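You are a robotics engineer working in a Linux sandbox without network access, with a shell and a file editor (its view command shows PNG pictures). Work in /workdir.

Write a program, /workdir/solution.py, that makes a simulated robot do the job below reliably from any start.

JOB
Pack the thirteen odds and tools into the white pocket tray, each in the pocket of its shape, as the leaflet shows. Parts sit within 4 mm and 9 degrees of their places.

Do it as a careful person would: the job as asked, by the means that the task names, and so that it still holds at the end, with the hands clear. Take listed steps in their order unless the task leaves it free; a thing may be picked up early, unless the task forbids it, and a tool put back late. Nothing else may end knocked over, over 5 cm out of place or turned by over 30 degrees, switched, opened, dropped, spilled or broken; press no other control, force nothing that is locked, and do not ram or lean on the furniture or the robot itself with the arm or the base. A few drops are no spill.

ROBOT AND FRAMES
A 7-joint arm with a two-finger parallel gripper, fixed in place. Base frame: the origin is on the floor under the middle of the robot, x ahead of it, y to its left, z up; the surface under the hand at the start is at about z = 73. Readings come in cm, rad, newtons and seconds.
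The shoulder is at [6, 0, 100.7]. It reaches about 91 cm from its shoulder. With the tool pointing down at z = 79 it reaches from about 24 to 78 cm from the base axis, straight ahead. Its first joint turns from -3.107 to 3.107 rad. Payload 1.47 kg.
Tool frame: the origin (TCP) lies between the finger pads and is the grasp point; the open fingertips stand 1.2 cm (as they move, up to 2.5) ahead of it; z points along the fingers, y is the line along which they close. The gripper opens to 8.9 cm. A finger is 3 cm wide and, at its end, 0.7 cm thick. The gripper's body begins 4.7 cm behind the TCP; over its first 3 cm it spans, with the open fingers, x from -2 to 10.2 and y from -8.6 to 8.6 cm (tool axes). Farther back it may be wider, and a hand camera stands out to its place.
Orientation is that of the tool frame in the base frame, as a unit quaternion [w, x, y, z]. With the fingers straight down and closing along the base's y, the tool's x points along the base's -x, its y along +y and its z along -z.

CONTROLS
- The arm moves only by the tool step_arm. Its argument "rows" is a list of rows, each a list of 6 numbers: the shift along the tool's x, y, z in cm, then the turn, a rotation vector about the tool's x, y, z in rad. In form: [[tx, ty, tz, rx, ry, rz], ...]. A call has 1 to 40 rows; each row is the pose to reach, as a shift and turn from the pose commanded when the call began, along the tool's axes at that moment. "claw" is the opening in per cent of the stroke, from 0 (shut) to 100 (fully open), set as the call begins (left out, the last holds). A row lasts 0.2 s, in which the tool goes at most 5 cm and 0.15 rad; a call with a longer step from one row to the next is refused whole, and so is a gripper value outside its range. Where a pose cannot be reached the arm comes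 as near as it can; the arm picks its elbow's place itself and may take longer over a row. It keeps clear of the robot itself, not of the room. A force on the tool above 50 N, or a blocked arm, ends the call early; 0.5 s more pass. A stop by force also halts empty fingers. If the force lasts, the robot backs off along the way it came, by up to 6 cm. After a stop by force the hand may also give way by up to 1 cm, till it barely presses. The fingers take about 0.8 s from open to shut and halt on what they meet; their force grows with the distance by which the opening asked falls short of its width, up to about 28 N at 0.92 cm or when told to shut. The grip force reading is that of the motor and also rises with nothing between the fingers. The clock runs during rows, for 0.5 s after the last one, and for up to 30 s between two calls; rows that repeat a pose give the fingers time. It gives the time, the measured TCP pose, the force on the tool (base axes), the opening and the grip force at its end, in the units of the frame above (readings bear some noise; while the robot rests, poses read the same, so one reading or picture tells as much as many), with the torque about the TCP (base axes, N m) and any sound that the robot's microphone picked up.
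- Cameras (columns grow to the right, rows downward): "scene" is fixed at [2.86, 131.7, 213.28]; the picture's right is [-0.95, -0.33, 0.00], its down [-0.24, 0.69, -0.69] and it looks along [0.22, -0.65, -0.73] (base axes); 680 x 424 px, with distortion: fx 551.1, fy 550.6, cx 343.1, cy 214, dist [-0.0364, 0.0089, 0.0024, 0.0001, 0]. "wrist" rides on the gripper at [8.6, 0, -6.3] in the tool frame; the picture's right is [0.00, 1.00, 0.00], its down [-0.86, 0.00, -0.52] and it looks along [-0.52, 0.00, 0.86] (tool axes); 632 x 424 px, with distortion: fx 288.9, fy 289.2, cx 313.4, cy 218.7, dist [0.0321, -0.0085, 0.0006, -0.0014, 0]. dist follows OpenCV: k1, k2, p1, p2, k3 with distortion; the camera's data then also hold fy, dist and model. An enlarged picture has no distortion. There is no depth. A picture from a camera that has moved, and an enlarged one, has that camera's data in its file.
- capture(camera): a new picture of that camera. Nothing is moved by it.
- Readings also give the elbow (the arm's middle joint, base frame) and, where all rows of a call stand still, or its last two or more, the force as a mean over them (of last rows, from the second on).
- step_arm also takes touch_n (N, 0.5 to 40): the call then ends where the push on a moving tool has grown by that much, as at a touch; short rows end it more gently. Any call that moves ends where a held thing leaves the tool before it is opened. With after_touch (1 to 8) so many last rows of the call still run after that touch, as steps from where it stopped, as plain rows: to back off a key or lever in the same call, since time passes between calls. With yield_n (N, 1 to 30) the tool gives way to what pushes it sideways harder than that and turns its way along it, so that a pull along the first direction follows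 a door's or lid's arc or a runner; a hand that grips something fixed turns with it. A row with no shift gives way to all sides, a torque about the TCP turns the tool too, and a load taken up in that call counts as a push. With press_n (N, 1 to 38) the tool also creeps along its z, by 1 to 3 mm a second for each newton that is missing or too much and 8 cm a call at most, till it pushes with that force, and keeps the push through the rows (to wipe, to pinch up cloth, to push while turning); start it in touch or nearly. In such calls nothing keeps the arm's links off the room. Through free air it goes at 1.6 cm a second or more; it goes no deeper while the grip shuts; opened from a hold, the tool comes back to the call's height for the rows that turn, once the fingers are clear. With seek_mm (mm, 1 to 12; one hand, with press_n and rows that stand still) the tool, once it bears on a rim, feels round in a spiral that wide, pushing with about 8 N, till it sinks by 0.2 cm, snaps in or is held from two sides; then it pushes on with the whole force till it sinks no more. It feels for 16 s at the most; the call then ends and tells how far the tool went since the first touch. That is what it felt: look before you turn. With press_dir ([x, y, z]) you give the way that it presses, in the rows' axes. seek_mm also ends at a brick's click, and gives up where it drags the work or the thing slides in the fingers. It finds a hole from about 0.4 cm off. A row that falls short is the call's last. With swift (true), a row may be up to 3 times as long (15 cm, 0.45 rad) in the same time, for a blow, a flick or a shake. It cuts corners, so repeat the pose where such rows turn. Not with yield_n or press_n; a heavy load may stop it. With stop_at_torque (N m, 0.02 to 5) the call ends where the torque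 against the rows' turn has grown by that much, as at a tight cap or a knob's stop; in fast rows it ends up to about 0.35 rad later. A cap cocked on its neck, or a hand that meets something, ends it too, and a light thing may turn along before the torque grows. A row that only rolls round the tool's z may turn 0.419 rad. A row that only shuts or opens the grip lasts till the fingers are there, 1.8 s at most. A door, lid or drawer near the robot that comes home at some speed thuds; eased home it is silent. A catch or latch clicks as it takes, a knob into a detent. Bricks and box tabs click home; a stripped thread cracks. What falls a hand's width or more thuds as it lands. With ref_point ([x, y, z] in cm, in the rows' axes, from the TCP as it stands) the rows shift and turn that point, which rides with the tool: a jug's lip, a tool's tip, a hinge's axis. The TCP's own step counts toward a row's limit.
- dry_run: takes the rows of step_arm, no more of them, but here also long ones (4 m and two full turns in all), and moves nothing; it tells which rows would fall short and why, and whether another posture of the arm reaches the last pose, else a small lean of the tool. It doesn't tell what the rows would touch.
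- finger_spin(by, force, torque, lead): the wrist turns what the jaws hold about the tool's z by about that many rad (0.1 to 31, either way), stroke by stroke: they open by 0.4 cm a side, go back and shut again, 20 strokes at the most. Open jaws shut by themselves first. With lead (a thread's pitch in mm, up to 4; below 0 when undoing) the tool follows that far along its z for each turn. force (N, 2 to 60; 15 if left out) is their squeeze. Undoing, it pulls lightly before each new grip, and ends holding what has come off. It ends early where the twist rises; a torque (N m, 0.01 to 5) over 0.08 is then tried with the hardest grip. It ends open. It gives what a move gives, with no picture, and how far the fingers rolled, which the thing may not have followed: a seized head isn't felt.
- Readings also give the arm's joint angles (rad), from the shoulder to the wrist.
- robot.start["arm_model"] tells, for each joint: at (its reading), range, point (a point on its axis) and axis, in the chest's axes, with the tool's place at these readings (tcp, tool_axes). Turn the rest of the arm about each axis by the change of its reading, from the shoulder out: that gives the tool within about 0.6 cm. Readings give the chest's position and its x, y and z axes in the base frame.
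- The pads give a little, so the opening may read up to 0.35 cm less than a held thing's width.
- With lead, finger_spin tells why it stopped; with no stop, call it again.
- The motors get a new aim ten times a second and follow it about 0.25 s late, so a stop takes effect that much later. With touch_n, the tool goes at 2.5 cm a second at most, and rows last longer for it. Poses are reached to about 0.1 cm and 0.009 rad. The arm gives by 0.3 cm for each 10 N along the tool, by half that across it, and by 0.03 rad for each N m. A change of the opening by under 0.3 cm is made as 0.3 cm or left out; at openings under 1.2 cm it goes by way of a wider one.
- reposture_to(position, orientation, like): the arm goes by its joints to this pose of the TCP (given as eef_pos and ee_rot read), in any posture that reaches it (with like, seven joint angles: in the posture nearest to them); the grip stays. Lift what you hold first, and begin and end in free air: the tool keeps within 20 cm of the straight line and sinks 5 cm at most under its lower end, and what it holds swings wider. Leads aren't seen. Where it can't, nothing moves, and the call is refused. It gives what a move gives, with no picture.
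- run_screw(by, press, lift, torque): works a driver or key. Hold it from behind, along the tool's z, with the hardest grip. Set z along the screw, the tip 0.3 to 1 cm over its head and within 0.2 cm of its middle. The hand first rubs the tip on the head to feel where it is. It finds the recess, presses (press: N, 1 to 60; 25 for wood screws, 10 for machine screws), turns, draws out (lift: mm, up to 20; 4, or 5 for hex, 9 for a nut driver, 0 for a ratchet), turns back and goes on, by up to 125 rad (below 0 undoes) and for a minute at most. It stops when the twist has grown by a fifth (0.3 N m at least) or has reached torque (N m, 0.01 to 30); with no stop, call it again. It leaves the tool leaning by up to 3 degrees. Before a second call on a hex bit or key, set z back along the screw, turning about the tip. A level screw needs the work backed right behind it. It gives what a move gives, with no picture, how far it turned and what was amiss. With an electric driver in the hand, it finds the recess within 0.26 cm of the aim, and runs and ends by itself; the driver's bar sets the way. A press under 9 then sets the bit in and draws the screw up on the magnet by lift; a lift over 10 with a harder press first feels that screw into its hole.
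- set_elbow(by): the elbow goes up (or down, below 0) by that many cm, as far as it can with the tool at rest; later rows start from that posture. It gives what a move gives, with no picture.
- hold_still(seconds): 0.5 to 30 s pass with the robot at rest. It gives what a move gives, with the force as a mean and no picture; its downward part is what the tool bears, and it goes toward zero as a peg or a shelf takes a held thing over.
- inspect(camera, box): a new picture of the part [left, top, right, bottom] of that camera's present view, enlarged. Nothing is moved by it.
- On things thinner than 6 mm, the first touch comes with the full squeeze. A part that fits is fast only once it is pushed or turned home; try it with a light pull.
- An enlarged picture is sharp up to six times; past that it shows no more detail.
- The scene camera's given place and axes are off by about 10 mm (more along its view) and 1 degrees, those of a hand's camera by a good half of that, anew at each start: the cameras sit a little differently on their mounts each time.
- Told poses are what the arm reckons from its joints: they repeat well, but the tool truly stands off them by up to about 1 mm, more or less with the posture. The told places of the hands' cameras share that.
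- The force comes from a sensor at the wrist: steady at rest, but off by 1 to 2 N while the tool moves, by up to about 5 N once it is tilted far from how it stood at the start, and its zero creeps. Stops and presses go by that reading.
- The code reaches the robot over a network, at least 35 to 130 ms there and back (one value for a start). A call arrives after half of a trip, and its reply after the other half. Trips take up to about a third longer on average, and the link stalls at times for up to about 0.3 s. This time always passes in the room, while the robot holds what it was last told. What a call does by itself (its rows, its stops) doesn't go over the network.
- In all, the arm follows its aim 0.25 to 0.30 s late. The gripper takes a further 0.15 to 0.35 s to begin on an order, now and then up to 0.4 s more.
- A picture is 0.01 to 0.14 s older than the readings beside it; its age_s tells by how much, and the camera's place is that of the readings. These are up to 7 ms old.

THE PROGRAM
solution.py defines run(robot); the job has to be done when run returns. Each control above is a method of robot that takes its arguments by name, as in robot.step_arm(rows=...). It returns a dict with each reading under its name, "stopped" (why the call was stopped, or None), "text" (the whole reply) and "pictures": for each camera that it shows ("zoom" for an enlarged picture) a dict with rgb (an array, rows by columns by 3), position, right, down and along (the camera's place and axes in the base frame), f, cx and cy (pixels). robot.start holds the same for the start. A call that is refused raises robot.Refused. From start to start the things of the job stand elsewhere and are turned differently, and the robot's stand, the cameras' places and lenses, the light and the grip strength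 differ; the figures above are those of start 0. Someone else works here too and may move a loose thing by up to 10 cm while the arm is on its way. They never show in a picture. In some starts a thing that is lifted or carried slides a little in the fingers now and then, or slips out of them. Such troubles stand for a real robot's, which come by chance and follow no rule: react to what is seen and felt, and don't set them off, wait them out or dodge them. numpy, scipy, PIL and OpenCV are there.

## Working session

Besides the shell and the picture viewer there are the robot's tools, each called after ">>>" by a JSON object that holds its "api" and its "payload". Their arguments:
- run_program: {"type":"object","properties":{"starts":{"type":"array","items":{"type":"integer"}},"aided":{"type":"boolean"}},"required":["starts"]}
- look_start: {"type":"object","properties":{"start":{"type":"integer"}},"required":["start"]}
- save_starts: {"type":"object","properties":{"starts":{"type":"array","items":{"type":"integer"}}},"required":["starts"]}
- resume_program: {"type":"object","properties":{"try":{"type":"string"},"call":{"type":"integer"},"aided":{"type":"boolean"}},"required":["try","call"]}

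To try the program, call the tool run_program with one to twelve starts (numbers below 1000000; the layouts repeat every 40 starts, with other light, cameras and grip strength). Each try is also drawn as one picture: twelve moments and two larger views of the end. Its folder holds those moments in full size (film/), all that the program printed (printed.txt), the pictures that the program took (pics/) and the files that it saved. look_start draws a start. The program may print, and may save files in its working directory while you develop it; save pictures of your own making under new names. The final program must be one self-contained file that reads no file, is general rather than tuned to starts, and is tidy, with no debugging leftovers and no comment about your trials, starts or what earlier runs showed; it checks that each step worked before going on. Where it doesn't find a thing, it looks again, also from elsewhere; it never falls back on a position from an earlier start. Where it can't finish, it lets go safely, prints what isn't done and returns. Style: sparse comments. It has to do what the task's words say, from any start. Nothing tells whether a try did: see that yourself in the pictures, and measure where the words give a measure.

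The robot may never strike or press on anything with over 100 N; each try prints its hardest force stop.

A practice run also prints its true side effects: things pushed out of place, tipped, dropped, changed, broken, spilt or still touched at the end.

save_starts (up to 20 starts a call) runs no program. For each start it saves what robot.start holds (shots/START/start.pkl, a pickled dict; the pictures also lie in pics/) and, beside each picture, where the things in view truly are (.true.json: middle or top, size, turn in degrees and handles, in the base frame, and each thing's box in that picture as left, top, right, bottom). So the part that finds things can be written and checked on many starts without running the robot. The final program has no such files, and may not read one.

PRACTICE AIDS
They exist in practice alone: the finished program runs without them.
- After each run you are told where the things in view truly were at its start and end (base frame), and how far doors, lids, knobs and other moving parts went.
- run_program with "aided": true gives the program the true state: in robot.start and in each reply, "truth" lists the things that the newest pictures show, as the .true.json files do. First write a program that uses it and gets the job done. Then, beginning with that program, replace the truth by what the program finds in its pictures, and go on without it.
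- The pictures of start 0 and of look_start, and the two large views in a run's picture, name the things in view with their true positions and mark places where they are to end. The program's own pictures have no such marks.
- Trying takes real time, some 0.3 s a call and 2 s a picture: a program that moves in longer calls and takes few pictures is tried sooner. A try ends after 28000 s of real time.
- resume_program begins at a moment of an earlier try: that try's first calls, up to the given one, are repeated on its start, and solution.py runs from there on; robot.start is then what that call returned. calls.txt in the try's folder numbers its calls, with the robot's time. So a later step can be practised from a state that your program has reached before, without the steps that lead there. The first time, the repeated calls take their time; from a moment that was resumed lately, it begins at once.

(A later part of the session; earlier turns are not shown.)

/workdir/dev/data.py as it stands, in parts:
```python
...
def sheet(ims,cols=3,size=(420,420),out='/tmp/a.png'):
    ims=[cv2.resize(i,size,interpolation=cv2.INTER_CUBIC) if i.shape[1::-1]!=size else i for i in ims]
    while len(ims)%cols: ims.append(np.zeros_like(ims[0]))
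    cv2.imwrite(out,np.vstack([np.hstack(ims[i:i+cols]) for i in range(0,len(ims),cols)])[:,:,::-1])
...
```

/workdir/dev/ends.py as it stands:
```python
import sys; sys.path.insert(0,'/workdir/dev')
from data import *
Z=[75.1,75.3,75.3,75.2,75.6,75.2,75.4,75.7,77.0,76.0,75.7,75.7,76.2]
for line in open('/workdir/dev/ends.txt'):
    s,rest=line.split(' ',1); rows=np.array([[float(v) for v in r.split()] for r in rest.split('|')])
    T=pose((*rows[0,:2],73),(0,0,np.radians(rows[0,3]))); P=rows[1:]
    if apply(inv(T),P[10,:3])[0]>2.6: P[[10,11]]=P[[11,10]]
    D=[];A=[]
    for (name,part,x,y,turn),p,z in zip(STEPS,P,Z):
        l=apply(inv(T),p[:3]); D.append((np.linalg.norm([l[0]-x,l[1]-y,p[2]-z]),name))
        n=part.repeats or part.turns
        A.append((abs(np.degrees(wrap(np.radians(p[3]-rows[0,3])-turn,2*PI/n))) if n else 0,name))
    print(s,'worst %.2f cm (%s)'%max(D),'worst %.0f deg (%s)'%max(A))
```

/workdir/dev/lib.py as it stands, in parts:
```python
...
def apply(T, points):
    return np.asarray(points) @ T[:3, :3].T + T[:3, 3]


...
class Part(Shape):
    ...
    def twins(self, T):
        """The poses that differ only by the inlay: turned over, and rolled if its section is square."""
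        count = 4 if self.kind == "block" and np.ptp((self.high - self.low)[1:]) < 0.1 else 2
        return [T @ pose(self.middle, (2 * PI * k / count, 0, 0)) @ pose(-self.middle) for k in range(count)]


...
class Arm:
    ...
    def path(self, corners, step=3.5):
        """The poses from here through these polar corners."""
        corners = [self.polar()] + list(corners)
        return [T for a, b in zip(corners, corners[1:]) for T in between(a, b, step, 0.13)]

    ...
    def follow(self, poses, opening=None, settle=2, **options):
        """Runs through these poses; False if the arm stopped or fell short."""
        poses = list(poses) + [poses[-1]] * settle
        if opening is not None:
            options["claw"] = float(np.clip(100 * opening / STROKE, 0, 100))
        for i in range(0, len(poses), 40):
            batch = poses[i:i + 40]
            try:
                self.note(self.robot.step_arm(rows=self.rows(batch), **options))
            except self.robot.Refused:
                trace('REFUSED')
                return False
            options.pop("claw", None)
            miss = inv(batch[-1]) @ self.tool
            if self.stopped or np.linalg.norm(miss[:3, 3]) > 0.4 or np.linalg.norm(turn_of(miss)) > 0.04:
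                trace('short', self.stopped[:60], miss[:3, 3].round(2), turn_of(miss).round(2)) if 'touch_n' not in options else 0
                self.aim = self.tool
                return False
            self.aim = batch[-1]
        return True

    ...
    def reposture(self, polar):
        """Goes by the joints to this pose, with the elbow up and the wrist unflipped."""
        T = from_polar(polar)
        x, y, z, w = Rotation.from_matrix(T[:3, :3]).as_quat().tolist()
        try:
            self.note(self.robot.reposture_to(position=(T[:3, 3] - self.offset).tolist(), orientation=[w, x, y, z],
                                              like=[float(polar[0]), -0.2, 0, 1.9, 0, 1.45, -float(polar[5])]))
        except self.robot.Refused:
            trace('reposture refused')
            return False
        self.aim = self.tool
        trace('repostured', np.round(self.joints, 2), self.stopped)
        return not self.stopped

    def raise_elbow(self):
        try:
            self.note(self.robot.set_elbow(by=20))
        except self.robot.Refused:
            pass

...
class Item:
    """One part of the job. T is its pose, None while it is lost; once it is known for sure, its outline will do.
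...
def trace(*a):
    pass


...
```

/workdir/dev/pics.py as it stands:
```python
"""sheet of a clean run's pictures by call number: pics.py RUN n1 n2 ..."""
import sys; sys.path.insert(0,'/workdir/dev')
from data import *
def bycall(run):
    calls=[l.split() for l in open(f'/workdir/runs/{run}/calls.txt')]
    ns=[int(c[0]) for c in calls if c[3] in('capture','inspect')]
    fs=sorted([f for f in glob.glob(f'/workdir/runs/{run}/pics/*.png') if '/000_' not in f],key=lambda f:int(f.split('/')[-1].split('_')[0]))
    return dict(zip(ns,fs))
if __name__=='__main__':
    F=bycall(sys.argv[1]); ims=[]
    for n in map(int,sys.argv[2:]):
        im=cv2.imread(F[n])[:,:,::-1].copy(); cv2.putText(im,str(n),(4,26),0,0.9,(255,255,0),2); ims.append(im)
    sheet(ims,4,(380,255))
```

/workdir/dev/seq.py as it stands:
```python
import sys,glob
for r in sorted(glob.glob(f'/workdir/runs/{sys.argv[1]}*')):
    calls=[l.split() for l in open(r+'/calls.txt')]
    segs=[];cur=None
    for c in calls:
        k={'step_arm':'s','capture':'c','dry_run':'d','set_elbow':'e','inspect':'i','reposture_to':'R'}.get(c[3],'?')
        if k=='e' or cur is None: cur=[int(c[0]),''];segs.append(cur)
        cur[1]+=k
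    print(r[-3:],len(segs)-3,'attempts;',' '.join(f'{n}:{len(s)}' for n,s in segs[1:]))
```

>>> {"api": "run_program", "payload": {"starts": [352,353,354,355,356,357,358,359,360,361]}}

```text
start 352: the program ran to its end; ended at 722 s after 531 calls; force stops 0; side effects: none; picture: runs/062_start352/film.png
truly, at the start (base frame, cm): white pocket tray middle [48.1, 33.7, 74.1], turned -52.0 degrees; green screwdriver middle [30.5, 63.7, 74.2], turned 66.0 degrees; short red brush middle [82.5, 25.4, 73.9], turned 99.0 degrees; blue marker middle [39.2, 57.3, 74.0], turned -94.0 degrees; porcelain fuse holder middle [69.4, 5.4, 74.2], turned -13.0 degrees; orange timer middle [62.7, 12.8, 74.5], turned -43.0 degrees; round black buzzer middle [54.8, 10.7, 74.0], turned 14.0 degrees; white phone charger middle [14.4, 40.2, 74.4], turned -143.0 degrees; yellow transformer middle [59.2, 3.7, 74.8], turned -103.0 degrees; dark red scent bottle middle [23.8, 42.0, 76.4], turned 75.0 degrees; teal block battery middle [32.2, 26.3, 75.4], turned -62.0 degrees; tall blue capacitor middle [25.3, 52.6, 75.1], turned -93.0 degrees; tall blue capacitor middle [45.4, 9.6, 75.1], turned 46.0 degrees; round silver motor middle [34.2, 18.9, 75.6], turned 96.0 degrees
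truly, at the end (base frame, cm): white pocket tray middle [48.2, 33.8, 74.1], turned -51.0 degrees; green screwdriver middle [38.0, 33.3, 75.1], turned -51.0 degrees; short red brush middle [49.6, 25.8, 75.3], turned -51.0 degrees; blue marker middle [40.5, 37.2, 75.3], turned -51.0 degrees; porcelain fuse holder middle [47.9, 21.2, 75.2], turned -51.0 degrees; orange timer middle [42.4, 42.9, 75.6], turned -51.0 degrees; round black buzzer middle [46.9, 37.3, 75.2], turned 5.0 degrees; white phone charger middle [51.8, 31.4, 75.4], turned -51.0 degrees; yellow transformer middle [56.2, 25.8, 75.7], turned -51.0 degrees; dark red scent bottle middle [47.1, 47.0, 77.0], turned -51.0 degrees; teal block battery middle [50.8, 42.4, 76.0], turned 39.0 degrees; tall blue capacitor middle [54.1, 38.5, 75.7], turned -52.0 degrees; tall blue capacitor middle [57.3, 34.3, 75.7], turned 130.0 degrees; round silver motor middle [61.1, 29.7, 76.2], turned 90.0 degrees; leaflet middle [66.6, 59.2, 86.3], turned -54.0 degrees

start 353: the program ran to its end; ended at 534 s after 423 calls; force stops 0; side effects: none; picture: runs/062_start353/film.png
truly, at the start (base frame, cm): white pocket tray middle [46.6, -4.4, 74.1], turned 7.0 degrees; green screwdriver middle [53.3, 27.7, 74.2], turned 4.0 degrees; short red brush middle [58.7, -33.2, 73.9], turned -129.0 degrees; blue marker middle [56.1, 17.6, 74.0], turned 15.0 degrees; porcelain fuse holder middle [32.5, -25.1, 74.2], turned 26.0 degrees; orange timer middle [29.9, -39.2, 74.5], turned -44.0 degrees; round black buzzer middle [42.5, -40.9, 74.0], turned -10.0 degrees; white phone charger middle [39.4, 16.5, 74.4], turned 9.0 degrees; yellow transformer middle [41.9, -27.5, 74.8], turned -39.0 degrees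; dark red scent bottle middle [34.8, 34.3, 76.4], turned 157.0 degrees; teal block battery middle [33.4, 21.4, 75.4], turned -5.0 degrees; tall blue capacitor middle [26.0, -2.1, 75.1], turned 89.0 degrees; tall blue capacitor middle [48.3, -41.5, 75.1], turned 139.0 degrees; round silver motor middle [32.6, 13.4, 75.6], turned -24.0 degrees; stub aerial middle [36.5, 42.0, 76.5], turned -90.0 degrees
truly, at the end (base frame, cm): white pocket tray middle [46.6, -4.4, 74.1], turned 7.0 degrees; green screwdriver middle [41.6, -13.2, 75.1], turned 8.0 degrees; short red brush middle [54.0, -7.5, 75.3], turned 7.0 degrees; blue marker middle [39.7, -9.3, 75.3], turned 7.0 degrees; porcelain fuse holder middle [57.0, -11.4, 75.2], turned 7.0 degrees; orange timer middle [35.7, -4.6, 75.6], turned -53.0 degrees; round black buzzer middle [42.9, -3.6, 75.2], turned -2.0 degrees; white phone charger middle [50.4, -2.7, 75.4], turned 7.0 degrees; yellow transformer middle [57.6, -1.9, 75.7], turned 7.0 degrees; dark red scent bottle middle [34.8, 1.6, 77.0], turned -173.0 degrees; teal block battery middle [40.5, 2.3, 76.0], turned 97.0 degrees; tall blue capacitor middle [45.6, 2.9, 75.7], turned 6.0 degrees; tall blue capacitor middle [50.9, 3.5, 75.7], turned -172.0 degrees; round silver motor middle [56.8, 4.3, 76.2], turned -18.0 degrees; leaflet middle [79.7, -0.7, 86.3], turned -86.0 degrees; stub aerial middle [36.5, 42.0, 76.5], turned -90.0 degrees

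start 354: the program ran to its end; ended at 533 s after 413 calls; force stops 0; side effects: none; picture: runs/062_start354/film.png
truly, at the start (base frame, cm): white pocket tray middle [46.9, -7.8, 74.1], turned -99.0 degrees; green screwdriver middle [53.9, 19.7, 74.2], turned 165.0 degrees; short red brush middle [35.6, -44.5, 73.9], turned -5.0 degrees; blue marker middle [64.6, 0.5, 74.0], turned 96.0 degrees; porcelain fuse holder middle [38.2, -35.5, 74.2], turned -98.0 degrees; orange timer middle [51.6, -37.9, 74.5], turned 154.0 degrees; round black buzzer middle [72.1, -31.9, 74.0], turned 163.0 degrees; white phone charger middle [27.2, -1.0, 74.4], turned -89.0 degrees; yellow transformer middle [63.0, -36.7, 74.8], turned -57.0 degrees; dark red scent bottle middle [34.0, 24.0, 76.4], turned 47.0 degrees; teal block battery middle [30.3, -6.9, 75.4], turned 101.0 degrees; tall blue capacitor middle [40.3, 26.0, 75.1], turned -155.0 degrees; tall blue capacitor middle [27.1, -18.2, 75.1], turned -6.0 degrees; round silver motor middle [42.4, 15.0, 75.6], turned 79.0 degrees; stub aerial middle [36.5, 37.0, 76.5], turned -90.0 degrees; radio front shell middle [52.5, 42.0, 75.2], turned -90.0 degrees
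truly, at the end (base frame, cm): white pocket tray middle [46.9, -7.8, 74.1], turned -99.0 degrees; green screwdriver middle [39.8, -0.5, 75.1], turned -99.0 degrees; short red brush middle [41.8, -14.2, 75.3], turned -99.0 degrees; blue marker middle [44.2, 0.2, 75.3], turned -99.0 degrees; porcelain fuse holder middle [37.3, -15.9, 75.2], turned -99.0 degrees; orange timer middle [49.7, 2.7, 75.6], turned 142.0 degrees; round black buzzer middle [48.5, -4.4, 75.2], turned 119.0 degrees; white phone charger middle [47.5, -11.9, 75.4], turned -99.0 degrees; yellow transformer middle [46.4, -19.0, 75.7], turned -99.0 degrees; dark red scent bottle middle [55.9, 2.0, 77.0], turned 81.0 degrees; teal block battery middle [55.0, -3.7, 76.0], turned -9.0 degrees; tall blue capacitor middle [54.2, -9.0, 75.7], turned -98.0 degrees; tall blue capacitor middle [53.4, -14.0, 75.7], turned 89.0 degrees; round silver motor middle [52.5, -19.9, 76.2], turned 85.0 degrees; leaflet middle [79.4, -6.0, 86.3], turned -86.0 degrees; stub aerial middle [36.5, 37.0, 76.5], turned -90.0 degrees

start 355: the program ran to its end; ended at 591 s after 452 calls; force stops 0; side effects: none; picture: runs/062_start355/film.png
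truly, at the start (base frame, cm): white pocket tray middle [55.9, 7.3, 74.1], turned -83.0 degrees; green screwdriver middle [43.5, 45.1, 74.2], turned -111.0 degrees; short red brush middle [49.6, -20.4, 73.9], turned 105.0 degrees; blue marker middle [52.8, 42.4, 74.0], turned 114.0 degrees; porcelain fuse holder middle [37.6, 4.4, 74.2], turned 71.0 degrees; orange timer middle [40.1, -20.5, 74.5], turned 43.0 degrees; round black buzzer middle [60.6, -16.2, 74.0], turned -175.0 degrees; white phone charger middle [38.0, 13.8, 74.4], turned 122.0 degrees; yellow transformer middle [42.2, -28.1, 74.8], turned -19.0 degrees; dark red scent bottle middle [56.6, 32.1, 76.4], turned 86.0 degrees; teal block battery middle [40.4, 32.6, 75.4], turned -23.0 degrees; tall blue capacitor middle [72.2, 11.0, 75.1], turned -106.0 degrees; tall blue capacitor middle [65.9, -21.7, 75.1], turned 156.0 degrees; round silver motor middle [61.0, 42.8, 75.6], turned -159.0 degrees
truly, at the end (base frame, cm): white pocket tray middle [55.9, 7.3, 74.1], turned -83.0 degrees; green screwdriver middle [47.0, 12.0, 75.2], turned -82.0 degrees; short red brush middle [52.8, -0.3, 75.3], turned -82.0 degrees; blue marker middle [50.9, 14.2, 75.3], turned -82.0 degrees; porcelain fuse holder middle [49.0, -3.2, 75.2], turned 98.0 degrees; orange timer middle [55.7, 18.2, 75.6], turned 67.0 degrees; round black buzzer middle [56.6, 10.9, 75.2], turned 95.0 degrees; white phone charger middle [57.6, 3.5, 75.4], turned -82.0 degrees; yellow transformer middle [58.5, -3.6, 75.7], turned 98.0 degrees; dark red scent bottle middle [61.8, 19.2, 77.0], turned 98.0 degrees; teal block battery middle [62.5, 13.4, 76.0], turned 7.0 degrees; tall blue capacitor middle [63.2, 8.3, 75.7], turned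 -83.0 degrees; tall blue capacitor middle [63.9, 3.1, 75.7], turned 97.0 degrees; round silver motor middle [64.7, -2.8, 76.2], turned -166.0 degrees; leaflet middle [88.6, -0.2, 86.3], turned -95.0 degrees

start 356: the program ran to its end; ended at 503 s after 405 calls; force stops 0; side effects: none; picture: runs/062_start356/film.png
truly, at the start (base frame, cm): white pocket tray middle [54.1, 24.4, 74.1], turned -45.0 degrees; green screwdriver middle [21.9, 42.1, 74.2], turned -157.0 degrees; short red brush middle [86.7, 11.1, 73.9], turned -102.0 degrees; blue marker middle [42.1, 60.3, 74.0], turned 28.0 degrees; porcelain fuse holder middle [55.9, -4.0, 74.2], turned 158.0 degrees; orange timer middle [70.1, -5.1, 74.5], turned 159.0 degrees; round black buzzer middle [80.2, 23.8, 74.0], turned 166.0 degrees; white phone charger middle [45.4, 10.6, 74.4], turned 109.0 degrees; yellow transformer middle [75.5, 7.6, 74.8], turned 100.0 degrees; dark red scent bottle middle [30.5, 24.2, 76.4], turned 109.0 degrees; teal block battery middle [34.1, 35.0, 75.4], turned -164.0 degrees; tall blue capacitor middle [72.6, 31.7, 75.1], turned -71.0 degrees; tall blue capacitor middle [63.2, 5.8, 75.1], turned -49.0 degrees; round silver motor middle [45.0, 51.2, 75.6], turned -45.0 degrees
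truly, at the end (base frame, cm): white pocket tray middle [54.1, 24.4, 74.1], turned -45.0 degrees; green screwdriver middle [44.0, 23.0, 75.1], turned -45.0 degrees; short red brush middle [56.4, 16.5, 75.3], turned -45.0 degrees; blue marker middle [46.0, 26.9, 75.3], turned -45.0 degrees; porcelain fuse holder middle [55.1, 11.9, 75.2], turned 135.0 degrees; orange timer middle [47.3, 32.9, 75.6], turned 165.0 degrees; round black buzzer middle [52.4, 27.7, 75.2], turned 166.0 degrees; white phone charger middle [57.8, 22.5, 75.4], turned -45.0 degrees; yellow transformer middle [62.9, 17.3, 75.7], turned 135.0 degrees; dark red scent bottle middle [51.5, 37.5, 77.0], turned 135.0 degrees; teal block battery middle [55.7, 33.4, 76.0], turned 45.0 degrees; tall blue capacitor middle [59.3, 29.6, 75.7], turned -44.0 degrees; tall blue capacitor middle [63.0, 26.0, 75.7], turned -48.0 degrees; round silver motor middle [67.4, 21.8, 76.2], turned -45.0 degrees; leaflet middle [76.4, 51.6, 86.3], turned -44.0 degrees

start 357: the program ran to its end; ended at 607 s after 504 calls; force stops 0; side effects: none; picture: runs/062_start357/film.png
truly, at the start (base frame, cm): white pocket tray middle [40.9, 41.1, 74.1], turned -48.0 degrees; green screwdriver middle [25.0, 73.3, 74.2], turned 59.0 degrees; short red brush middle [67.5, 28.5, 73.9], turned -128.0 degrees; blue marker middle [29.6, 65.2, 74.0], turned 71.0 degrees; porcelain fuse holder middle [53.9, 5.4, 74.2], turned -31.0 degrees; orange timer middle [42.7, 11.8, 74.5], turned -145.0 degrees; round black buzzer middle [57.4, 23.5, 74.0], turned -51.0 degrees; white phone charger middle [-0.4, 53.8, 74.4], turned -180.0 degrees; yellow transformer middle [63.3, 6.2, 74.8], turned -168.0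 degrees; dark red scent bottle middle [12.0, 41.4, 76.4], turned -157.0 degrees; teal block battery middle [41.5, 70.3, 75.4], turned 100.0 degrees; tall blue capacitor middle [19.1, 41.4, 75.1], turned -40.0 degrees; tall blue capacitor middle [73.6, 21.4, 75.1], turned -143.0 degrees; round silver motor middle [30.5, 24.7, 75.6], turned 76.0 degrees; stub aerial middle [-0.4, 66.1, 76.5], turned -45.0 degrees; brass thumb nut middle [-11.0, 68.2, 73.7], turned -45.0 degrees
truly, at the end (base frame, cm): white pocket tray middle [40.9, 41.1, 74.1], turned -48.0 degrees; green screwdriver middle [30.7, 40.1, 75.1], turned -48.0 degrees; short red brush middle [42.8, 33.2, 75.3], turned -48.0 degrees; blue marker middle [33.0, 44.0, 75.3], turned -47.0 degrees; porcelain fuse holder middle [41.3, 28.6, 75.2], turned -47.0 degrees; orange timer middle [34.6, 49.9, 75.6], turned -138.0 degrees; round black buzzer middle [39.5, 44.4, 75.2], turned -35.0 degrees; white phone charger middle [44.5, 39.0, 75.4], turned -48.0 degrees; yellow transformer middle [49.4, 33.7, 75.7], turned 132.0 degrees; dark red scent bottle middle [39.0, 54.3, 77.0], turned 132.0 degrees; teal block battery middle [42.8, 49.9, 76.0], turned 42.0 degrees; tall blue capacitor middle [46.4, 46.1, 75.7], turned -49.0 degrees; tall blue capacitor middle [49.9, 42.3, 75.7], turned -46.0 degrees; round silver motor middle [53.9, 37.8, 76.2], turned 68.0 degrees; leaflet middle [67.8, 58.5, 86.3], turned -43.0 degrees

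start 358: the program ran to its end; ended at 845 s after 673 calls; force stops 0; side effects: none; picture: runs/062_start358/film.png
truly, at the start (base frame, cm): white pocket tray middle [48.5, -7.4, 74.1], turned -89.0 degrees; green screwdriver middle [63.6, 31.1, 74.2], turned 7.0 degrees; short red brush middle [40.6, -29.9, 73.9], turned 163.0 degrees; blue marker middle [63.3, 22.0, 74.0], turned -21.0 degrees; porcelain fuse holder middle [26.5, -37.6, 74.2], turned 27.0 degrees; orange timer middle [59.5, -29.2, 74.5], turned 60.0 degrees; round black buzzer middle [42.9, -40.9, 74.0], turned 37.0 degrees; white phone charger middle [29.0, 27.6, 74.4], turned 38.0 degrees; yellow transformer middle [25.0, -24.1, 74.8], turned -111.0 degrees; dark red scent bottle middle [34.7, 18.4, 76.4], turned -34.0 degrees; teal block battery middle [41.0, 13.5, 75.4], turned -35.0 degrees; tall blue capacitor middle [45.9, 13.3, 75.1], turned 150.0 degrees; tall blue capacitor middle [33.4, -7.8, 75.1], turned 124.0 degrees; round silver motor middle [29.4, -0.8, 75.6], turned -17.0 degrees; stub aerial middle [36.5, 42.0, 76.5], turned -90.0 degrees
truly, at the end (base frame, cm): white pocket tray middle [48.5, -7.4, 74.1], turned -89.0 degrees; green screwdriver middle [40.2, -1.4, 75.1], turned -88.0 degrees; short red brush middle [44.7, -14.5, 75.3], turned -89.0 degrees; blue marker middle [44.5, 0.0, 75.3], turned -89.0 degrees; porcelain fuse holder middle [40.5, -17.1, 75.2], turned 91.0 degrees; orange timer middle [49.5, 3.5, 75.6], turned 62.0 degrees; round black buzzer middle [49.6, -3.8, 75.2], turned 8.0 degrees; white phone charger middle [49.8, -11.3, 75.4], turned -89.0 degrees; yellow transformer middle [50.1, -18.6, 75.7], turned -89.0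 degrees; dark red scent bottle middle [55.6, 3.8, 77.0], turned -89.0 degrees; teal block battery middle [55.7, -2.0, 76.0], turned 1.0 degrees; tall blue capacitor middle [55.9, -7.2, 75.7], turned -86.0 degrees; tall blue capacitor middle [56.0, -12.5, 75.7], turned 90.0 degrees; round silver motor middle [56.2, -18.4, 76.2], turned -16.0 degrees; leaflet middle [77.7, -7.7, 86.3], turned -96.0 degrees

start 359: the program ran to its end; ended at 530 s after 414 calls; force stops 0; side effects: none; picture: runs/062_start359/film.png
truly, at the start (base frame, cm): white pocket tray middle [54.1, 38.5, 74.1], turned -45.0 degrees; green screwdriver middle [32.2, 64.5, 74.2], turned 44.0 degrees; short red brush middle [53.7, 13.9, 73.9], turned 126.0 degrees; blue marker middle [20.7, 49.9, 74.0], turned -63.0 degrees; porcelain fuse holder middle [69.6, 12.2, 74.2], turned 156.0 degrees; orange timer middle [64.8, 2.5, 74.5], turned -151.0 degrees; round black buzzer middle [66.3, 20.9, 74.0], turned 166.0 degrees; white phone charger middle [39.8, 57.6, 74.4], turned 61.0 degrees; yellow transformer middle [81.4, 28.4, 74.8], turned -85.0 degrees; dark red scent bottle middle [65.6, 52.5, 76.4], turned 174.0 degrees; teal block battery middle [61.7, 57.4, 75.4], turned 11.0 degrees; tall blue capacitor middle [35.9, 30.5, 75.1], turned -101.0 degrees; tall blue capacitor middle [45.6, 25.6, 75.1], turned -18.0 degrees; round silver motor middle [35.0, 48.9, 75.6], turned -25.0 degrees
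truly, at the end (base frame, cm): white pocket tray middle [54.1, 38.5, 74.1], turned -45.0 degrees; green screwdriver middle [44.1, 37.1, 75.1], turned -44.0 degrees; short red brush middle [56.1, 30.8, 75.3], turned -45.0 degrees; blue marker middle [45.9, 40.8, 75.3], turned -45.0 degrees; porcelain fuse holder middle [55.0, 26.1, 75.2], turned 136.0 degrees; orange timer middle [47.3, 47.0, 75.6], turned -165.0 degrees; round black buzzer middle [52.5, 41.8, 75.2], turned 165.0 degrees; white phone charger middle [57.8, 36.6, 75.4], turned -45.0 degrees; yellow transformer middle [62.9, 31.6, 75.7], turned -45.0 degrees; dark red scent bottle middle [51.5, 51.4, 77.0], turned 135.0 degrees; teal block battery middle [55.6, 47.4, 76.0], turned 45.0 degrees; tall blue capacitor middle [59.3, 43.8, 75.7], turned -43.0 degrees; tall blue capacitor middle [63.0, 40.1, 75.7], turned -43.0 degrees; round silver motor middle [67.2, 35.9, 76.2], turned -25.0 degrees; leaflet middle [72.1, 69.3, 86.3], turned -50.0 degrees

start 360: the program ran to its end; ended at 559 s after 436 calls; force stops 0; side effects: none; picture: runs/062_start360/film.png
truly, at the start (base frame, cm): white pocket tray middle [45.4, 17.7, 74.1], turned -90.0 degrees; green screwdriver middle [34.0, 39.0, 74.2], turned 176.0 degrees; short red brush middle [49.8, -7.8, 73.9], turned -21.0 degrees; blue marker middle [60.4, 42.8, 74.0], turned 89.0 degrees; porcelain fuse holder middle [35.5, -13.6, 74.2], turned 106.0 degrees; orange timer middle [31.1, -2.7, 74.5], turned -97.0 degrees; round black buzzer middle [64.4, -17.4, 74.0], turned -176.0 degrees; white phone charger middle [52.6, 42.8, 74.4], turned -15.0 degrees; yellow transformer middle [29.6, 6.3, 74.8], turned -19.0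 degrees; dark red scent bottle middle [28.1, 34.1, 76.4], turned 7.0 degrees; teal block battery middle [38.8, 55.5, 75.4], turned -29.0 degrees; tall blue capacitor middle [61.7, 30.8, 75.1], turned 82.0 degrees; tall blue capacitor middle [61.9, 0.4, 75.1], turned 2.0 degrees; round silver motor middle [28.3, 48.6, 75.6], turned 2.0 degrees; stub aerial middle [36.5, 67.0, 76.5], turned -90.0 degrees
truly, at the end (base frame, cm): white pocket tray middle [45.4, 17.7, 74.1], turned -90.0 degrees; green screwdriver middle [37.2, 23.8, 75.1], turned -90.0 degrees; short red brush middle [41.4, 10.9, 75.3], turned -90.0 degrees; blue marker middle [41.5, 25.2, 75.3], turned -90.0 degrees; porcelain fuse holder middle [37.2, 8.3, 75.2], turned 90.0 degrees; orange timer middle [46.6, 28.5, 75.6], turned -91.0 degrees; round black buzzer middle [46.6, 21.2, 75.2], turned -176.0 degrees; white phone charger middle [46.5, 13.8, 75.4], turned -91.0 degrees; yellow transformer middle [46.5, 6.5, 75.7], turned -90.0 degrees; dark red scent bottle middle [52.8, 28.8, 77.0], turned 90.0 degrees; teal block battery middle [52.8, 22.7, 76.0], turned 0.0 degrees; tall blue capacitor middle [52.8, 12.5, 75.7], turned 90.0 degrees; tall blue capacitor middle [52.8, 17.7, 75.7], turned -90.0 degrees; round silver motor middle [52.7, 6.4, 76.2], turned 2.0 degrees; leaflet middle [78.1, 23.8, 86.3], turned -98.0 degrees

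start 361: the program ran to its end; ended at 594 s after 435 calls; force stops 0; side effects: none; picture: runs/062_start361/film.png
truly, at the start (base frame, cm): white pocket tray middle [58.4, -20.0, 74.1], turned -178.0 degrees; green screwdriver middle [61.3, 17.4, 74.2], turned 15.0 degrees; short red brush middle [48.8, -54.5, 73.9], turned 86.0 degrees; blue marker middle [67.9, 3.3, 74.0], turned -47.0 degrees; porcelain fuse holder middle [43.8, -44.0, 74.2], turned -172.0 degrees; orange timer middle [63.5, -37.9, 74.5], turned 146.0 degrees; round black buzzer middle [76.5, -44.6, 74.0], turned -165.0 degrees; white phone charger middle [47.8, 14.6, 74.4], turned 78.0 degrees; yellow transformer middle [49.1, -38.3, 74.8], turned 94.0 degrees; dark red scent bottle middle [50.1, 24.5, 76.4], turned 161.0 degrees; teal block battery middle [51.5, 7.3, 75.4], turned 127.0 degrees; tall blue capacitor middle [46.5, 0.2, 75.1], turned -146.0 degrees; tall blue capacitor middle [51.2, -44.3, 75.1], turned 35.0 degrees; round silver motor middle [53.1, 1.4, 75.6], turned 47.0 degrees
truly, at the end (base frame, cm): white pocket tray middle [58.4, -20.0, 74.1], turned -178.0 degrees; green screwdriver middle [64.0, -11.6, 75.1], turned -178.0 degrees; short red brush middle [51.3, -16.1, 75.3], turned -178.0 degrees; blue marker middle [65.7, -15.8, 75.3], turned -178.0 degrees; porcelain fuse holder middle [48.7, -12.1, 75.2], turned -178.0 degrees; orange timer middle [69.3, -20.8, 75.6], turned 152.0 degrees; round black buzzer middle [62.0, -21.0, 75.2], turned -179.0 degrees; white phone charger middle [54.6, -21.3, 75.4], turned -178.0 degrees; yellow transformer middle [47.4, -21.6, 75.7], turned 2.0 degrees; dark red scent bottle middle [69.7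, -26.9, 77.0], turned -178.0 degrees; teal block battery middle [63.9, -27.1, 76.0], turned -88.0 degrees; tall blue capacitor middle [53.5, -27.6, 75.7], turned -176.0 degrees; tall blue capacitor middle [58.7, -27.3, 75.7], turned 2.0 degrees; round silver motor middle [47.5, -27.8, 76.2], turned 50.0 degrees; leaflet middle [90.0, -12.9, 86.3], turned -100.0 degrees
```

```bash
cd /workdir && cmp solution.py dev/sol_062.py && cat >> dev/ends.txt <<'E'
352 48.2 33.8 74.1 -51|38.0 33.3 75.1 -51|49.6 25.8 75.3 -51|40.5 37.2 75.3 -51|47.9 21.2 75.2 -51|42.4 42.9 75.6 -51|46.9 37.3 75.2 5|51.8 31.4 75.4 -51|56.2 25.8 75.7 -51|47.1 47.0 77.0 -51|50.8 42.4 76.0 39|54.1 38.5 75.7 -52|57.3 34.3 75.7 130|61.1 29.7 76.2 90
353 46.6 -4.4 74.1 7|41.6 -13.2 75.1 8|54.0 -7.5 75.3 7|39.7 -9.3 75.3 7|57.0 -11.4 75.2 7|35.7 -4.6 75.6 -53|42.9 -3.6 75.2 -2|50.4 -2.7 75.4 7|57.6 -1.9 75.7 7|34.8 1.6 77.0 -173|40.5 2.3 76.0 97|45.6 2.9 75.7 6|50.9 3.5 75.7 -172|56.8 4.3 76.2 -18
354 46.9 -7.8 74.1 -99|39.8 -0.5 75.1 -99|41.8 -14.2 75.3 -99|44.2 0.2 75.3 -99|37.3 -15.9 75.2 -99|49.7 2.7 75.6 142|48.5 -4.4 75.2 119|47.5 -11.9 75.4 -99|46.4 -19.0 75.7 -99|55.9 2.0 77.0 81|55.0 -3.7 76.0 -9|54.2 -9.0 75.7 -98|53.4 -14.0 75.7 89|52.5 -19.9 76.2 85
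355 55.9 7.3 74.1 -83|47.0 12.0 75.2 -82|52.8 -0.3 75.3 -82|50.9 14.2 75.3 -82|49.0 -3.2 75.2 98|55.7 18.2 75.6 67|56.6 10.9 75.2 95|57.6 3.5 75.4 -82|58.5 -3.6 75.7 98|61.8 19.2 77.0 98|62.5 13.4 76.0 7|63.2 8.3 75.7 -83|63.9 3.1 75.7 97|64.7 -2.8 76.2 -166
356 54.1 24.4 74.1 -45|44.0 23.0 75.1 -45|56.4 16.5 75.3 -45|46.0 26.9 75.3 -45|55.1 11.9 75.2 135|47.3 32.9 75.6 165|52.4 27.7 75.2 166|57.8 22.5 75.4 -45|62.9 17.3 75.7 135|51.5 37.5 77.0 135|55.7 33.4 76.0 45|59.3 29.6 75.7 -44|63.0 26.0 75.7 -48|67.4 21.8 76.2 -45
357 40.9 41.1 74.1 -48|30.7 40.1 75.1 -48|42.8 33.2 75.3 -48|33.0 44.0 75.3 -47|41.3 28.6 75.2 -47|34.6 49.9 75.6 -138|39.5 44.4 75.2 -35|44.5 39.0 75.4 -48|49.4 33.7 75.7 132|39.0 54.3 77.0 132|42.8 49.9 76.0 42|46.4 46.1 75.7 -49|49.9 42.3 75.7 -46|53.9 37.8 76.2 68
358 48.5 -7.4 74.1 -89|40.2 -1.4 75.1 -88|44.7 -14.5 75.3 -89|44.5 0.0 75.3 -89|40.5 -17.1 75.2 91|49.5 3.5 75.6 62|49.6 -3.8 75.2 8|49.8 -11.3 75.4 -89|50.1 -18.6 75.7 -89|55.6 3.8 77.0 -89|55.7 -2.0 76.0 1|55.9 -7.2 75.7 -86|56.0 -12.5 75.7 90|56.2 -18.4 76.2 -16
359 54.1 38.5 74.1 -45|44.1 37.1 75.1 -44|56.1 30.8 75.3 -45|45.9 40.8 75.3 -45|55.0 26.1 75.2 136|47.3 47.0 75.6 -165|52.5 41.8 75.2 165|57.8 36.6 75.4 -45|62.9 31.6 75.7 -45|51.5 51.4 77.0 135|55.6 47.4 76.0 45|59.3 43.8 75.7 -43|63.0 40.1 75.7 -43|67.2 35.9 76.2 -25
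360 45.4 17.7 74.1 -90|37.2 23.8 75.1 -90|41.4 10.9 75.3 -90|41.5 25.2 75.3 -90|37.2 8.3 75.2 90|46.6 28.5 75.6 -91|46.6 21.2 75.2 -176|46.5 13.8 75.4 -91|46.5 6.5 75.7 -90|52.8 28.8 77.0 90|52.8 22.7 76.0 0|52.8 12.5 75.7 90|52.8 17.7 75.7 -90|52.7 6.4 76.2 2
361 58.4 -20.0 74.1 -178|64.0 -11.6 75.1 -178|51.3 -16.1 75.3 -178|65.7 -15.8 75.3 -178|48.7 -12.1 75.2 -178|69.3 -20.8 75.6 152|62.0 -21.0 75.2 -179|54.6 -21.3 75.4 -178|47.4 -21.6 75.7 2|69.7 -26.9 77.0 -178|63.9 -27.1 76.0 -88|53.5 -27.6 75.7 -176|58.7 -27.3 75.7 2|47.5 -27.8 76.2 50
E
python dev/ends.py | tail -10; cat runs/062*/printed.txt | head; python dev/seq.py 062
```

```text
352 worst 0.16 cm (charger) worst 1 deg (second capacitor)
353 worst 0.11 cm (first capacitor) worst 1 deg (first capacitor)
354 worst 0.19 cm (buzzer) worst 8 deg (second capacitor)
355 worst 0.24 cm (screwdriver) worst 1 deg (transformer)
356 worst 0.22 cm (brush) worst 3 deg (second capacitor)
357 worst 0.19 cm (brush) worst 2 deg (second capacitor)
358 worst 0.21 cm (transformer) worst 3 deg (first capacitor)
359 worst 0.19 cm (marker) worst 2 deg (second capacitor)
360 worst 0.20 cm (brush) worst 1 deg (timer)
361 worst 0.16 cm (charger) worst 2 deg (second capacitor)
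352 20 attempts; 2:2 4:24 28:27 55:12 67:27 94:15 109:14 123:33 156:30 186:17 203:28 231:27 258:30 288:25 313:31 344:25 369:35 404:31 435:30 465:33 498:27 525:7
353 14 attempts; 2:2 4:24 28:27 55:27 82:25 107:27 134:40 174:27 201:29 230:26 256:36 292:32 324:35 359:32 391:26 417:7
354 14 attempts; 2:2 4:24 28:25 53:25 78:26 104:25 129:32 161:28 189:31 220:27 247:37 284:31 315:33 348:33 381:26 407:7
355 16 attempts; 2:2 4:24 28:27 55:27 82:27 109:27 136:32 168:16 184:24 208:30 238:30 268:27 295:30 325:31 356:30 386:33 419:27 446:7
356 14 attempts; 2:2 4:24 28:28 56:27 83:28 111:27 138:33 171:25 196:30 226:25 251:34 285:29 314:30 344:30 374:25 399:7
357 18 attempts; 2:2 4:24 28:27 55:27 82:30 112:25 137:27 164:19 183:35 218:14 232:32 264:31 295:18 313:28 341:34 375:32 407:31 438:33 471:27 498:7
358 24 attempts; 2:2 4:24 28:31 59:26 85:31 116:27 143:32 175:27 202:32 234:31 265:35 300:30 330:20 350:24 374:26 400:25 425:26 451:25 476:26 502:27 529:26 555:24 579:30 609:31 640:27 667:7
359 14 attempts; 2:2 4:24 28:27 55:27 82:28 110:26 136:32 168:25 193:29 222:27 249:37 286:35 321:32 353:30 383:25 408:7
360 14 attempts; 2:2 4:24 28:28 56:37 93:26 119:28 147:33 180:27 207:29 236:25 261:49 310:31 341:30 371:31 402:28 430:7
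361 15 attempts; 2:2 4:24 28:15 43:28 71:25 96:26 122:25 147:40 187:30 217:29 246:25 271:42 313:29 342:31 373:30 403:26 429:7
```

```bash
cd /workdir && cat > dev/stretch.py <<'E'
"""stretch.py RUN a b [step]: call pattern and a sheet of the pictures between two calls"""
import sys; sys.path.insert(0,'/workdir/dev')
from pics import *
run,a,b=sys.argv[1],int(sys.argv[2]),int(sys.argv[3]); step=int(sys.argv[4]) if len(sys.argv)>4 else 1
calls=[l.split() for l in open(f'/workdir/runs/{run}/calls.txt')]
print(''.join({'step_arm':'s','capture':'c','dry_run':'d','set_elbow':f' {c[0]}e','inspect':'i','reposture_to':'R'}[c[3]] for c in calls if a<=int(c[0])<b))
F=bycall(run); ims=[]
for n in [n for n in F if a<=n<b][::step][:30]:
    im=cv2.imread(F[n])[:,:,::-1].copy(); cv2.putText(im,f'{n}',(4,36),0,1.3,(255,255,0),3); ims.append(im)
sheet(ims,6,(270,181))
E
python dev/stretch.py 062_start358 330 579 >/tmp/p.txt; cat /tmp/p.txt; python dev/stretch.py 062_start358 330 440 >/dev/null
```

```text
 330eddscidscscssscsdsss 350edscddscscssscsdscscssss 374eddsciddscscssscsdscscssss 400eddscddscscssscsdscscssss 425eddsciddscscssscsdscscssss 451eddscddscscssscsdscscssss 476eddsciddscscssscsdscscssss 502eddscscddscscssscsdscscssss 529eddsciddscscssscsdscscssss 555eddscdscscssscsdscscssss
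```

View /tmp/a.png

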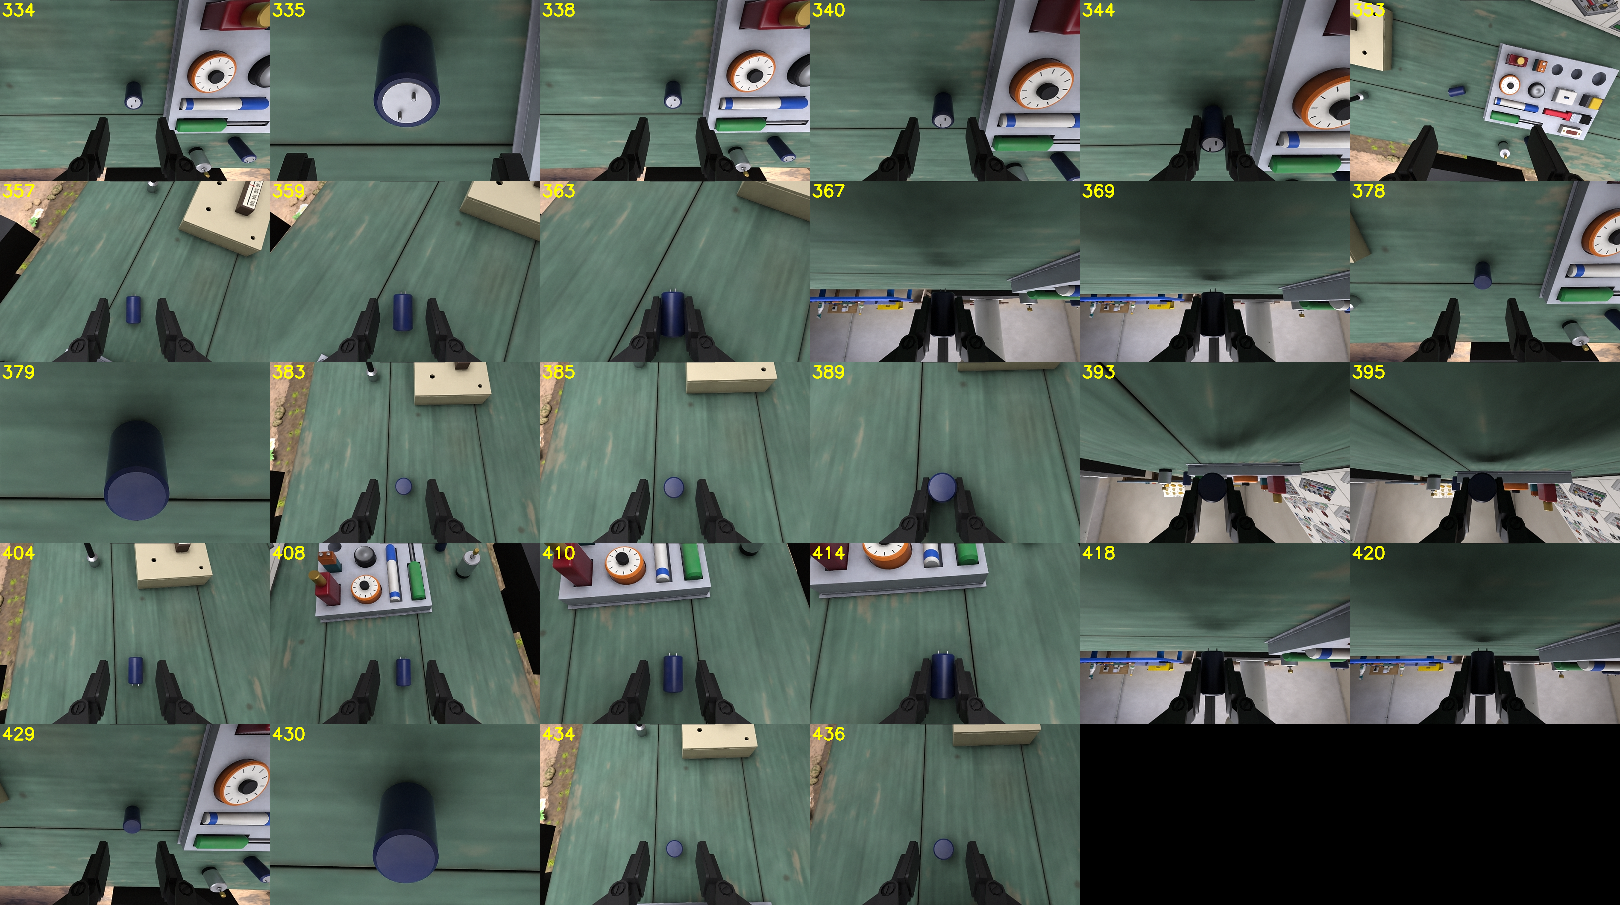

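```bash
cd /workdir && cat > dev/x_flip.py <<'E'


def hooks(job):
    items = [job.scene.items[k] for k in (10, 5)]
    job.inspect = lambda: None
    pack, update = job.pack, Item.update

    def again(it):
        if it in items and not it.packed:
            it.T = it.part.twins(it.T)[1]
            pack(it)
            items.remove(it)
    job.pack = again

    def told(self, T, sure):
        before = self.T
        update(self, T, sure)
        if before[:3, 2] @ self.T[:3, 2] < 0:
            trace('FLIP', self.name, before[:3, 2].round(2), self.T[:3, 2].round(2), (apply(self.T, self.part.middle) - apply(before, self.part.middle)).round(2))
    Item.update = told
E
./build.sh && python dev/mk.py x_flip; sed -n '/^def settle/,/^def [a-z_]*(.*):$/p' src/*.py | head -30; sed -n '/^def read_ends/,/^def read_marks/p' src/c_zfind.py
```

```text
def settle(part, T):
    """The same pose, with a rod rolled so that its z points up."""
    if part.kind != "rod":
        return T
    side = unit(np.cross(UP, T[:3, 0]))
    level = frame(T[:3, 0], side, np.cross(T[:3, 0], side), apply(T, part.middle))
    return level @ pose(-part.middle)


def top_shown(view, part, T, things):
def read_ends(view, part, T, blank, things):
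    """Tells the part's top from the faces like it by its inlay; if none shows that, it is on one not yet seen.

    blank: the directions of the faces that are known to lack it. Returns the pose, and these directions anew.
    """
    def contrast(P):
        inlay, beside = (np.median(view.sample(view.project(apply(P, points))[None])[0], axis=0) for points in part.inlay)
        return np.linalg.norm(inlay - beside) / np.linalg.norm(inlay + beside + 20)

    twins = part.twins(T)
    shown = [P for P in twins if top_shown(view, part, P, things) > 0.25]
    best = max(shown, key=contrast, default=T)
    trace('ends', [(round(top_shown(view, part, P, things), 2), round(contrast(P), 2)) for P in twins], np.round(blank, 1).tolist())
    if contrast(best) > 0.19:
        return best, [P[:3, 2] for P in twins if P is not best]
    for known in (blank, []):
        known = known + [P[:3, 2] for P in shown]
        if left := [P for P in twins if all(P[:3, 2] @ normal < 0.8 for normal in known)]:
            return max(left, key=lambda P: P[2, 2] + 0.2 * (P is twins[0])), known


def read_roll(view, T):
    """How far the screwdriver has rolled from its rest, in which the black stripes are at its sides."""
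    def greenness(angle):
        line = np.linspace((-5.8, 0, 0), (-2.2, 0, 0), 9) + 1.2 * np.array([0, np.cos(angle), 1 + np.sin(angle)])
        rgb = view.sample(view.project(apply(T, line))[None])[0]
        return np.median(rgb @ (-1, 2, -1) / (rgb.sum(1) + 15))

    green = [greenness(angle) for angle in np.radians(np.arange(30, 151, 10))]
    trace('roll', np.round(green, 1))
    return np.repeat((PI / 4, PI / 2, -PI / 4), (4, 5, 4))[np.argmin(green)] * (min(green) < 0.33 * max(green))


def masked(view, things, before=None):
    """The pixels that these things cover; with before, only the parts that are nearer than that point."""
    mask = np.zeros_like(view.blind)
    for shape, T in things:
        if before is None or (isinstance(shape, Part) and
                              np.linalg.norm(apply(T, shape.middle) - view.eye) < np.linalg.norm(before - view.eye)):
            view.cover(mask, apply(T, shape.points))
    return mask


def fit_in_depth(views, part, T, things):
    """The best fit to two views of a part that may lie anyhow, and nearer or farther than this pose."""
    T = fit_pose(views[:1], part, T, ASKEW, 0.4, things).T
    ray = unit(apply(T, part.middle) - views[0].eye)
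    return max((fit_pose(views, part, shifted(T, by * ray), ASKEW, 0.4, things) for by in (0, -0.9, 0.9, 1.8)),
               key=lambda fit: fit.support)


def guesses(view, part, level, centre, radius, mask, tumbles):
    return sorted((slide(view, part, T, mask) for tumble in tumbles
                   for _, T in sightings(view, part, level, tumble, centre, radius, mask)), key=lambda guess: -guess[0])


def search(view, part, level, centre, radius, things, tumbles=UPRIGHT):
    """Fits of the part lying on this level within radius of centre."""
    mask = masked(view, things)
    fits = [judge(view, part, fit_pose([view], part, T, LYING, 0.4, things), mask)
            for score, T in guesses(view, part, level, centre, radius, mask, tumbles)[:3 + len(tumbles)] if score > -0.3]
    return [fit for fit in fits if fit.visible > 0.55]


def search_tray(view, part, tray, things):
    """Fits of the part lying anyhow on the tray, whose own colours and rims mustn't be taken for it."""
    mask = masked(view, things)
    on_tray = view.against(masked(view, [(TRAY_BULK, tray)]) & ~mask)
    view, tumbles = view.without(TRAY.rims(tray)), UPRIGHT + part.tumbles() + part.leanings()
    level = tray[2, 3] + TRAY_TOP
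    by_edges = sorted((guess for tumble in tumbles
                       for guess in sightings(view, part, level, tumble, tray[:3, 3], 19, mask, True)),
                      key=lambda guess: -guess[0])
    by_colour = guesses(on_tray, part, level, tray[:3, 3], 19, mask, tumbles)
    fits = [fit_pose([view], part, T, ASKEW, 0.4, things) for _, T in by_colour[:20] + by_edges[:8]]
    return [judge(view, part, fit, masked(view, things, apply(fit.T, part.middle))) for fit in fits]


def vacant(point, things):
    return all(shape.distance(apply(inv(T), point[None]))[0] > 0.6 for shape, T in things)


def touches(part, T, things, gap):
    """Whether the part comes this near to one of the other parts."""
    points = apply(T, part.surface[0])
    return any(isinstance(shape, Part) and np.linalg.norm((P - T)[:2, 3]) < shape.radius + part.radius + 3
               and shape.distance(apply(inv(P), points)).min() < gap for shape, P in things)


def search_propped(view, part, level, centre, radius, things):
    """Fits of the part leaning on another one that stands on this level."""
    leads = guesses(view, part, level, centre, radius, masked(view, things), UPRIGHT + part.tumbles() + part.leanings())
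    leads = [T for score, T in leads if score > -0.3 and touches(part, T, things, 1.0)]
    fits = [fit_pose([view], part, T, ASKEW, 0.4, things) for T in leads[:8]]
    fits = [judge(view, part, fit, masked(view, things, apply(fit.T, part.middle))) for fit in fits]
    return [fit for fit in fits if fit.visible > 0.55 and vacant(apply(fit.T, part.middle), things)]
```

>>> {"api": "run_program", "payload": {"starts": [358], "aided": true}}

```text
start 358: the program ran to its end; ended at 346 s after 230 calls; force stops 0; side effects: none; picture: runs/063_start358/film.png
truly, at the start (base frame, cm): white pocket tray middle [48.5, -7.4, 74.1], turned -89.0 degrees; green screwdriver middle [63.6, 31.1, 74.2], turned 7.0 degrees; short red brush middle [40.6, -29.9, 73.9], turned 163.0 degrees; blue marker middle [63.3, 22.0, 74.0], turned -21.0 degrees; porcelain fuse holder middle [26.5, -37.6, 74.2], turned 27.0 degrees; orange timer middle [59.5, -29.2, 74.5], turned 60.0 degrees; round black buzzer middle [42.9, -40.9, 74.0], turned 37.0 degrees; white phone charger middle [29.0, 27.6, 74.4], turned 38.0 degrees; yellow transformer middle [25.0, -24.1, 74.8], turned -111.0 degrees; dark red scent bottle middle [34.7, 18.4, 76.4], turned -34.0 degrees; teal block battery middle [41.0, 13.5, 75.4], turned -35.0 degrees; tall blue capacitor middle [45.9, 13.3, 75.1], turned 150.0 degrees; tall blue capacitor middle [33.4, -7.8, 75.1], turned 124.0 degrees; round silver motor middle [29.4, -0.8, 75.6], turned -17.0 degrees; stub aerial middle [36.5, 42.0, 76.5], turned -90.0 degrees
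truly, at the end (base frame, cm): white pocket tray middle [48.5, -7.4, 74.1], turned -89.0 degrees; green screwdriver middle [63.6, 31.1, 74.2], turned 7.0 degrees; short red brush middle [40.6, -29.9, 73.9], turned 163.0 degrees; blue marker middle [63.3, 22.0, 74.0], turned -21.0 degrees; porcelain fuse holder middle [26.5, -37.6, 74.2], turned 27.0 degrees; orange timer middle [59.5, -29.2, 74.5], turned 60.0 degrees; round black buzzer middle [49.7, -3.9, 75.2], turned -79.0 degrees; white phone charger middle [29.0, 27.6, 74.4], turned 38.0 degrees; yellow transformer middle [25.0, -24.1, 74.8], turned -111.0 degrees; dark red scent bottle middle [34.7, 18.4, 76.4], turned -34.0 degrees; teal block battery middle [41.0, 13.5, 75.4], turned -35.0 degrees; tall blue capacitor middle [56.0, -7.2, 75.7], turned 91.0 degrees; tall blue capacitor middle [33.4, -7.8, 75.1], turned 124.0 degrees; round silver motor middle [29.4, -0.8, 75.6], turned -17.0 degrees; leaflet middle [77.7, -7.7, 86.3], turned -96.0 degrees
Not done: screwdriver, brush, marker, fuse holder, timer, charger, transformer, bottle, battery, second capacitor, motor
cpu 58 calls 230
```

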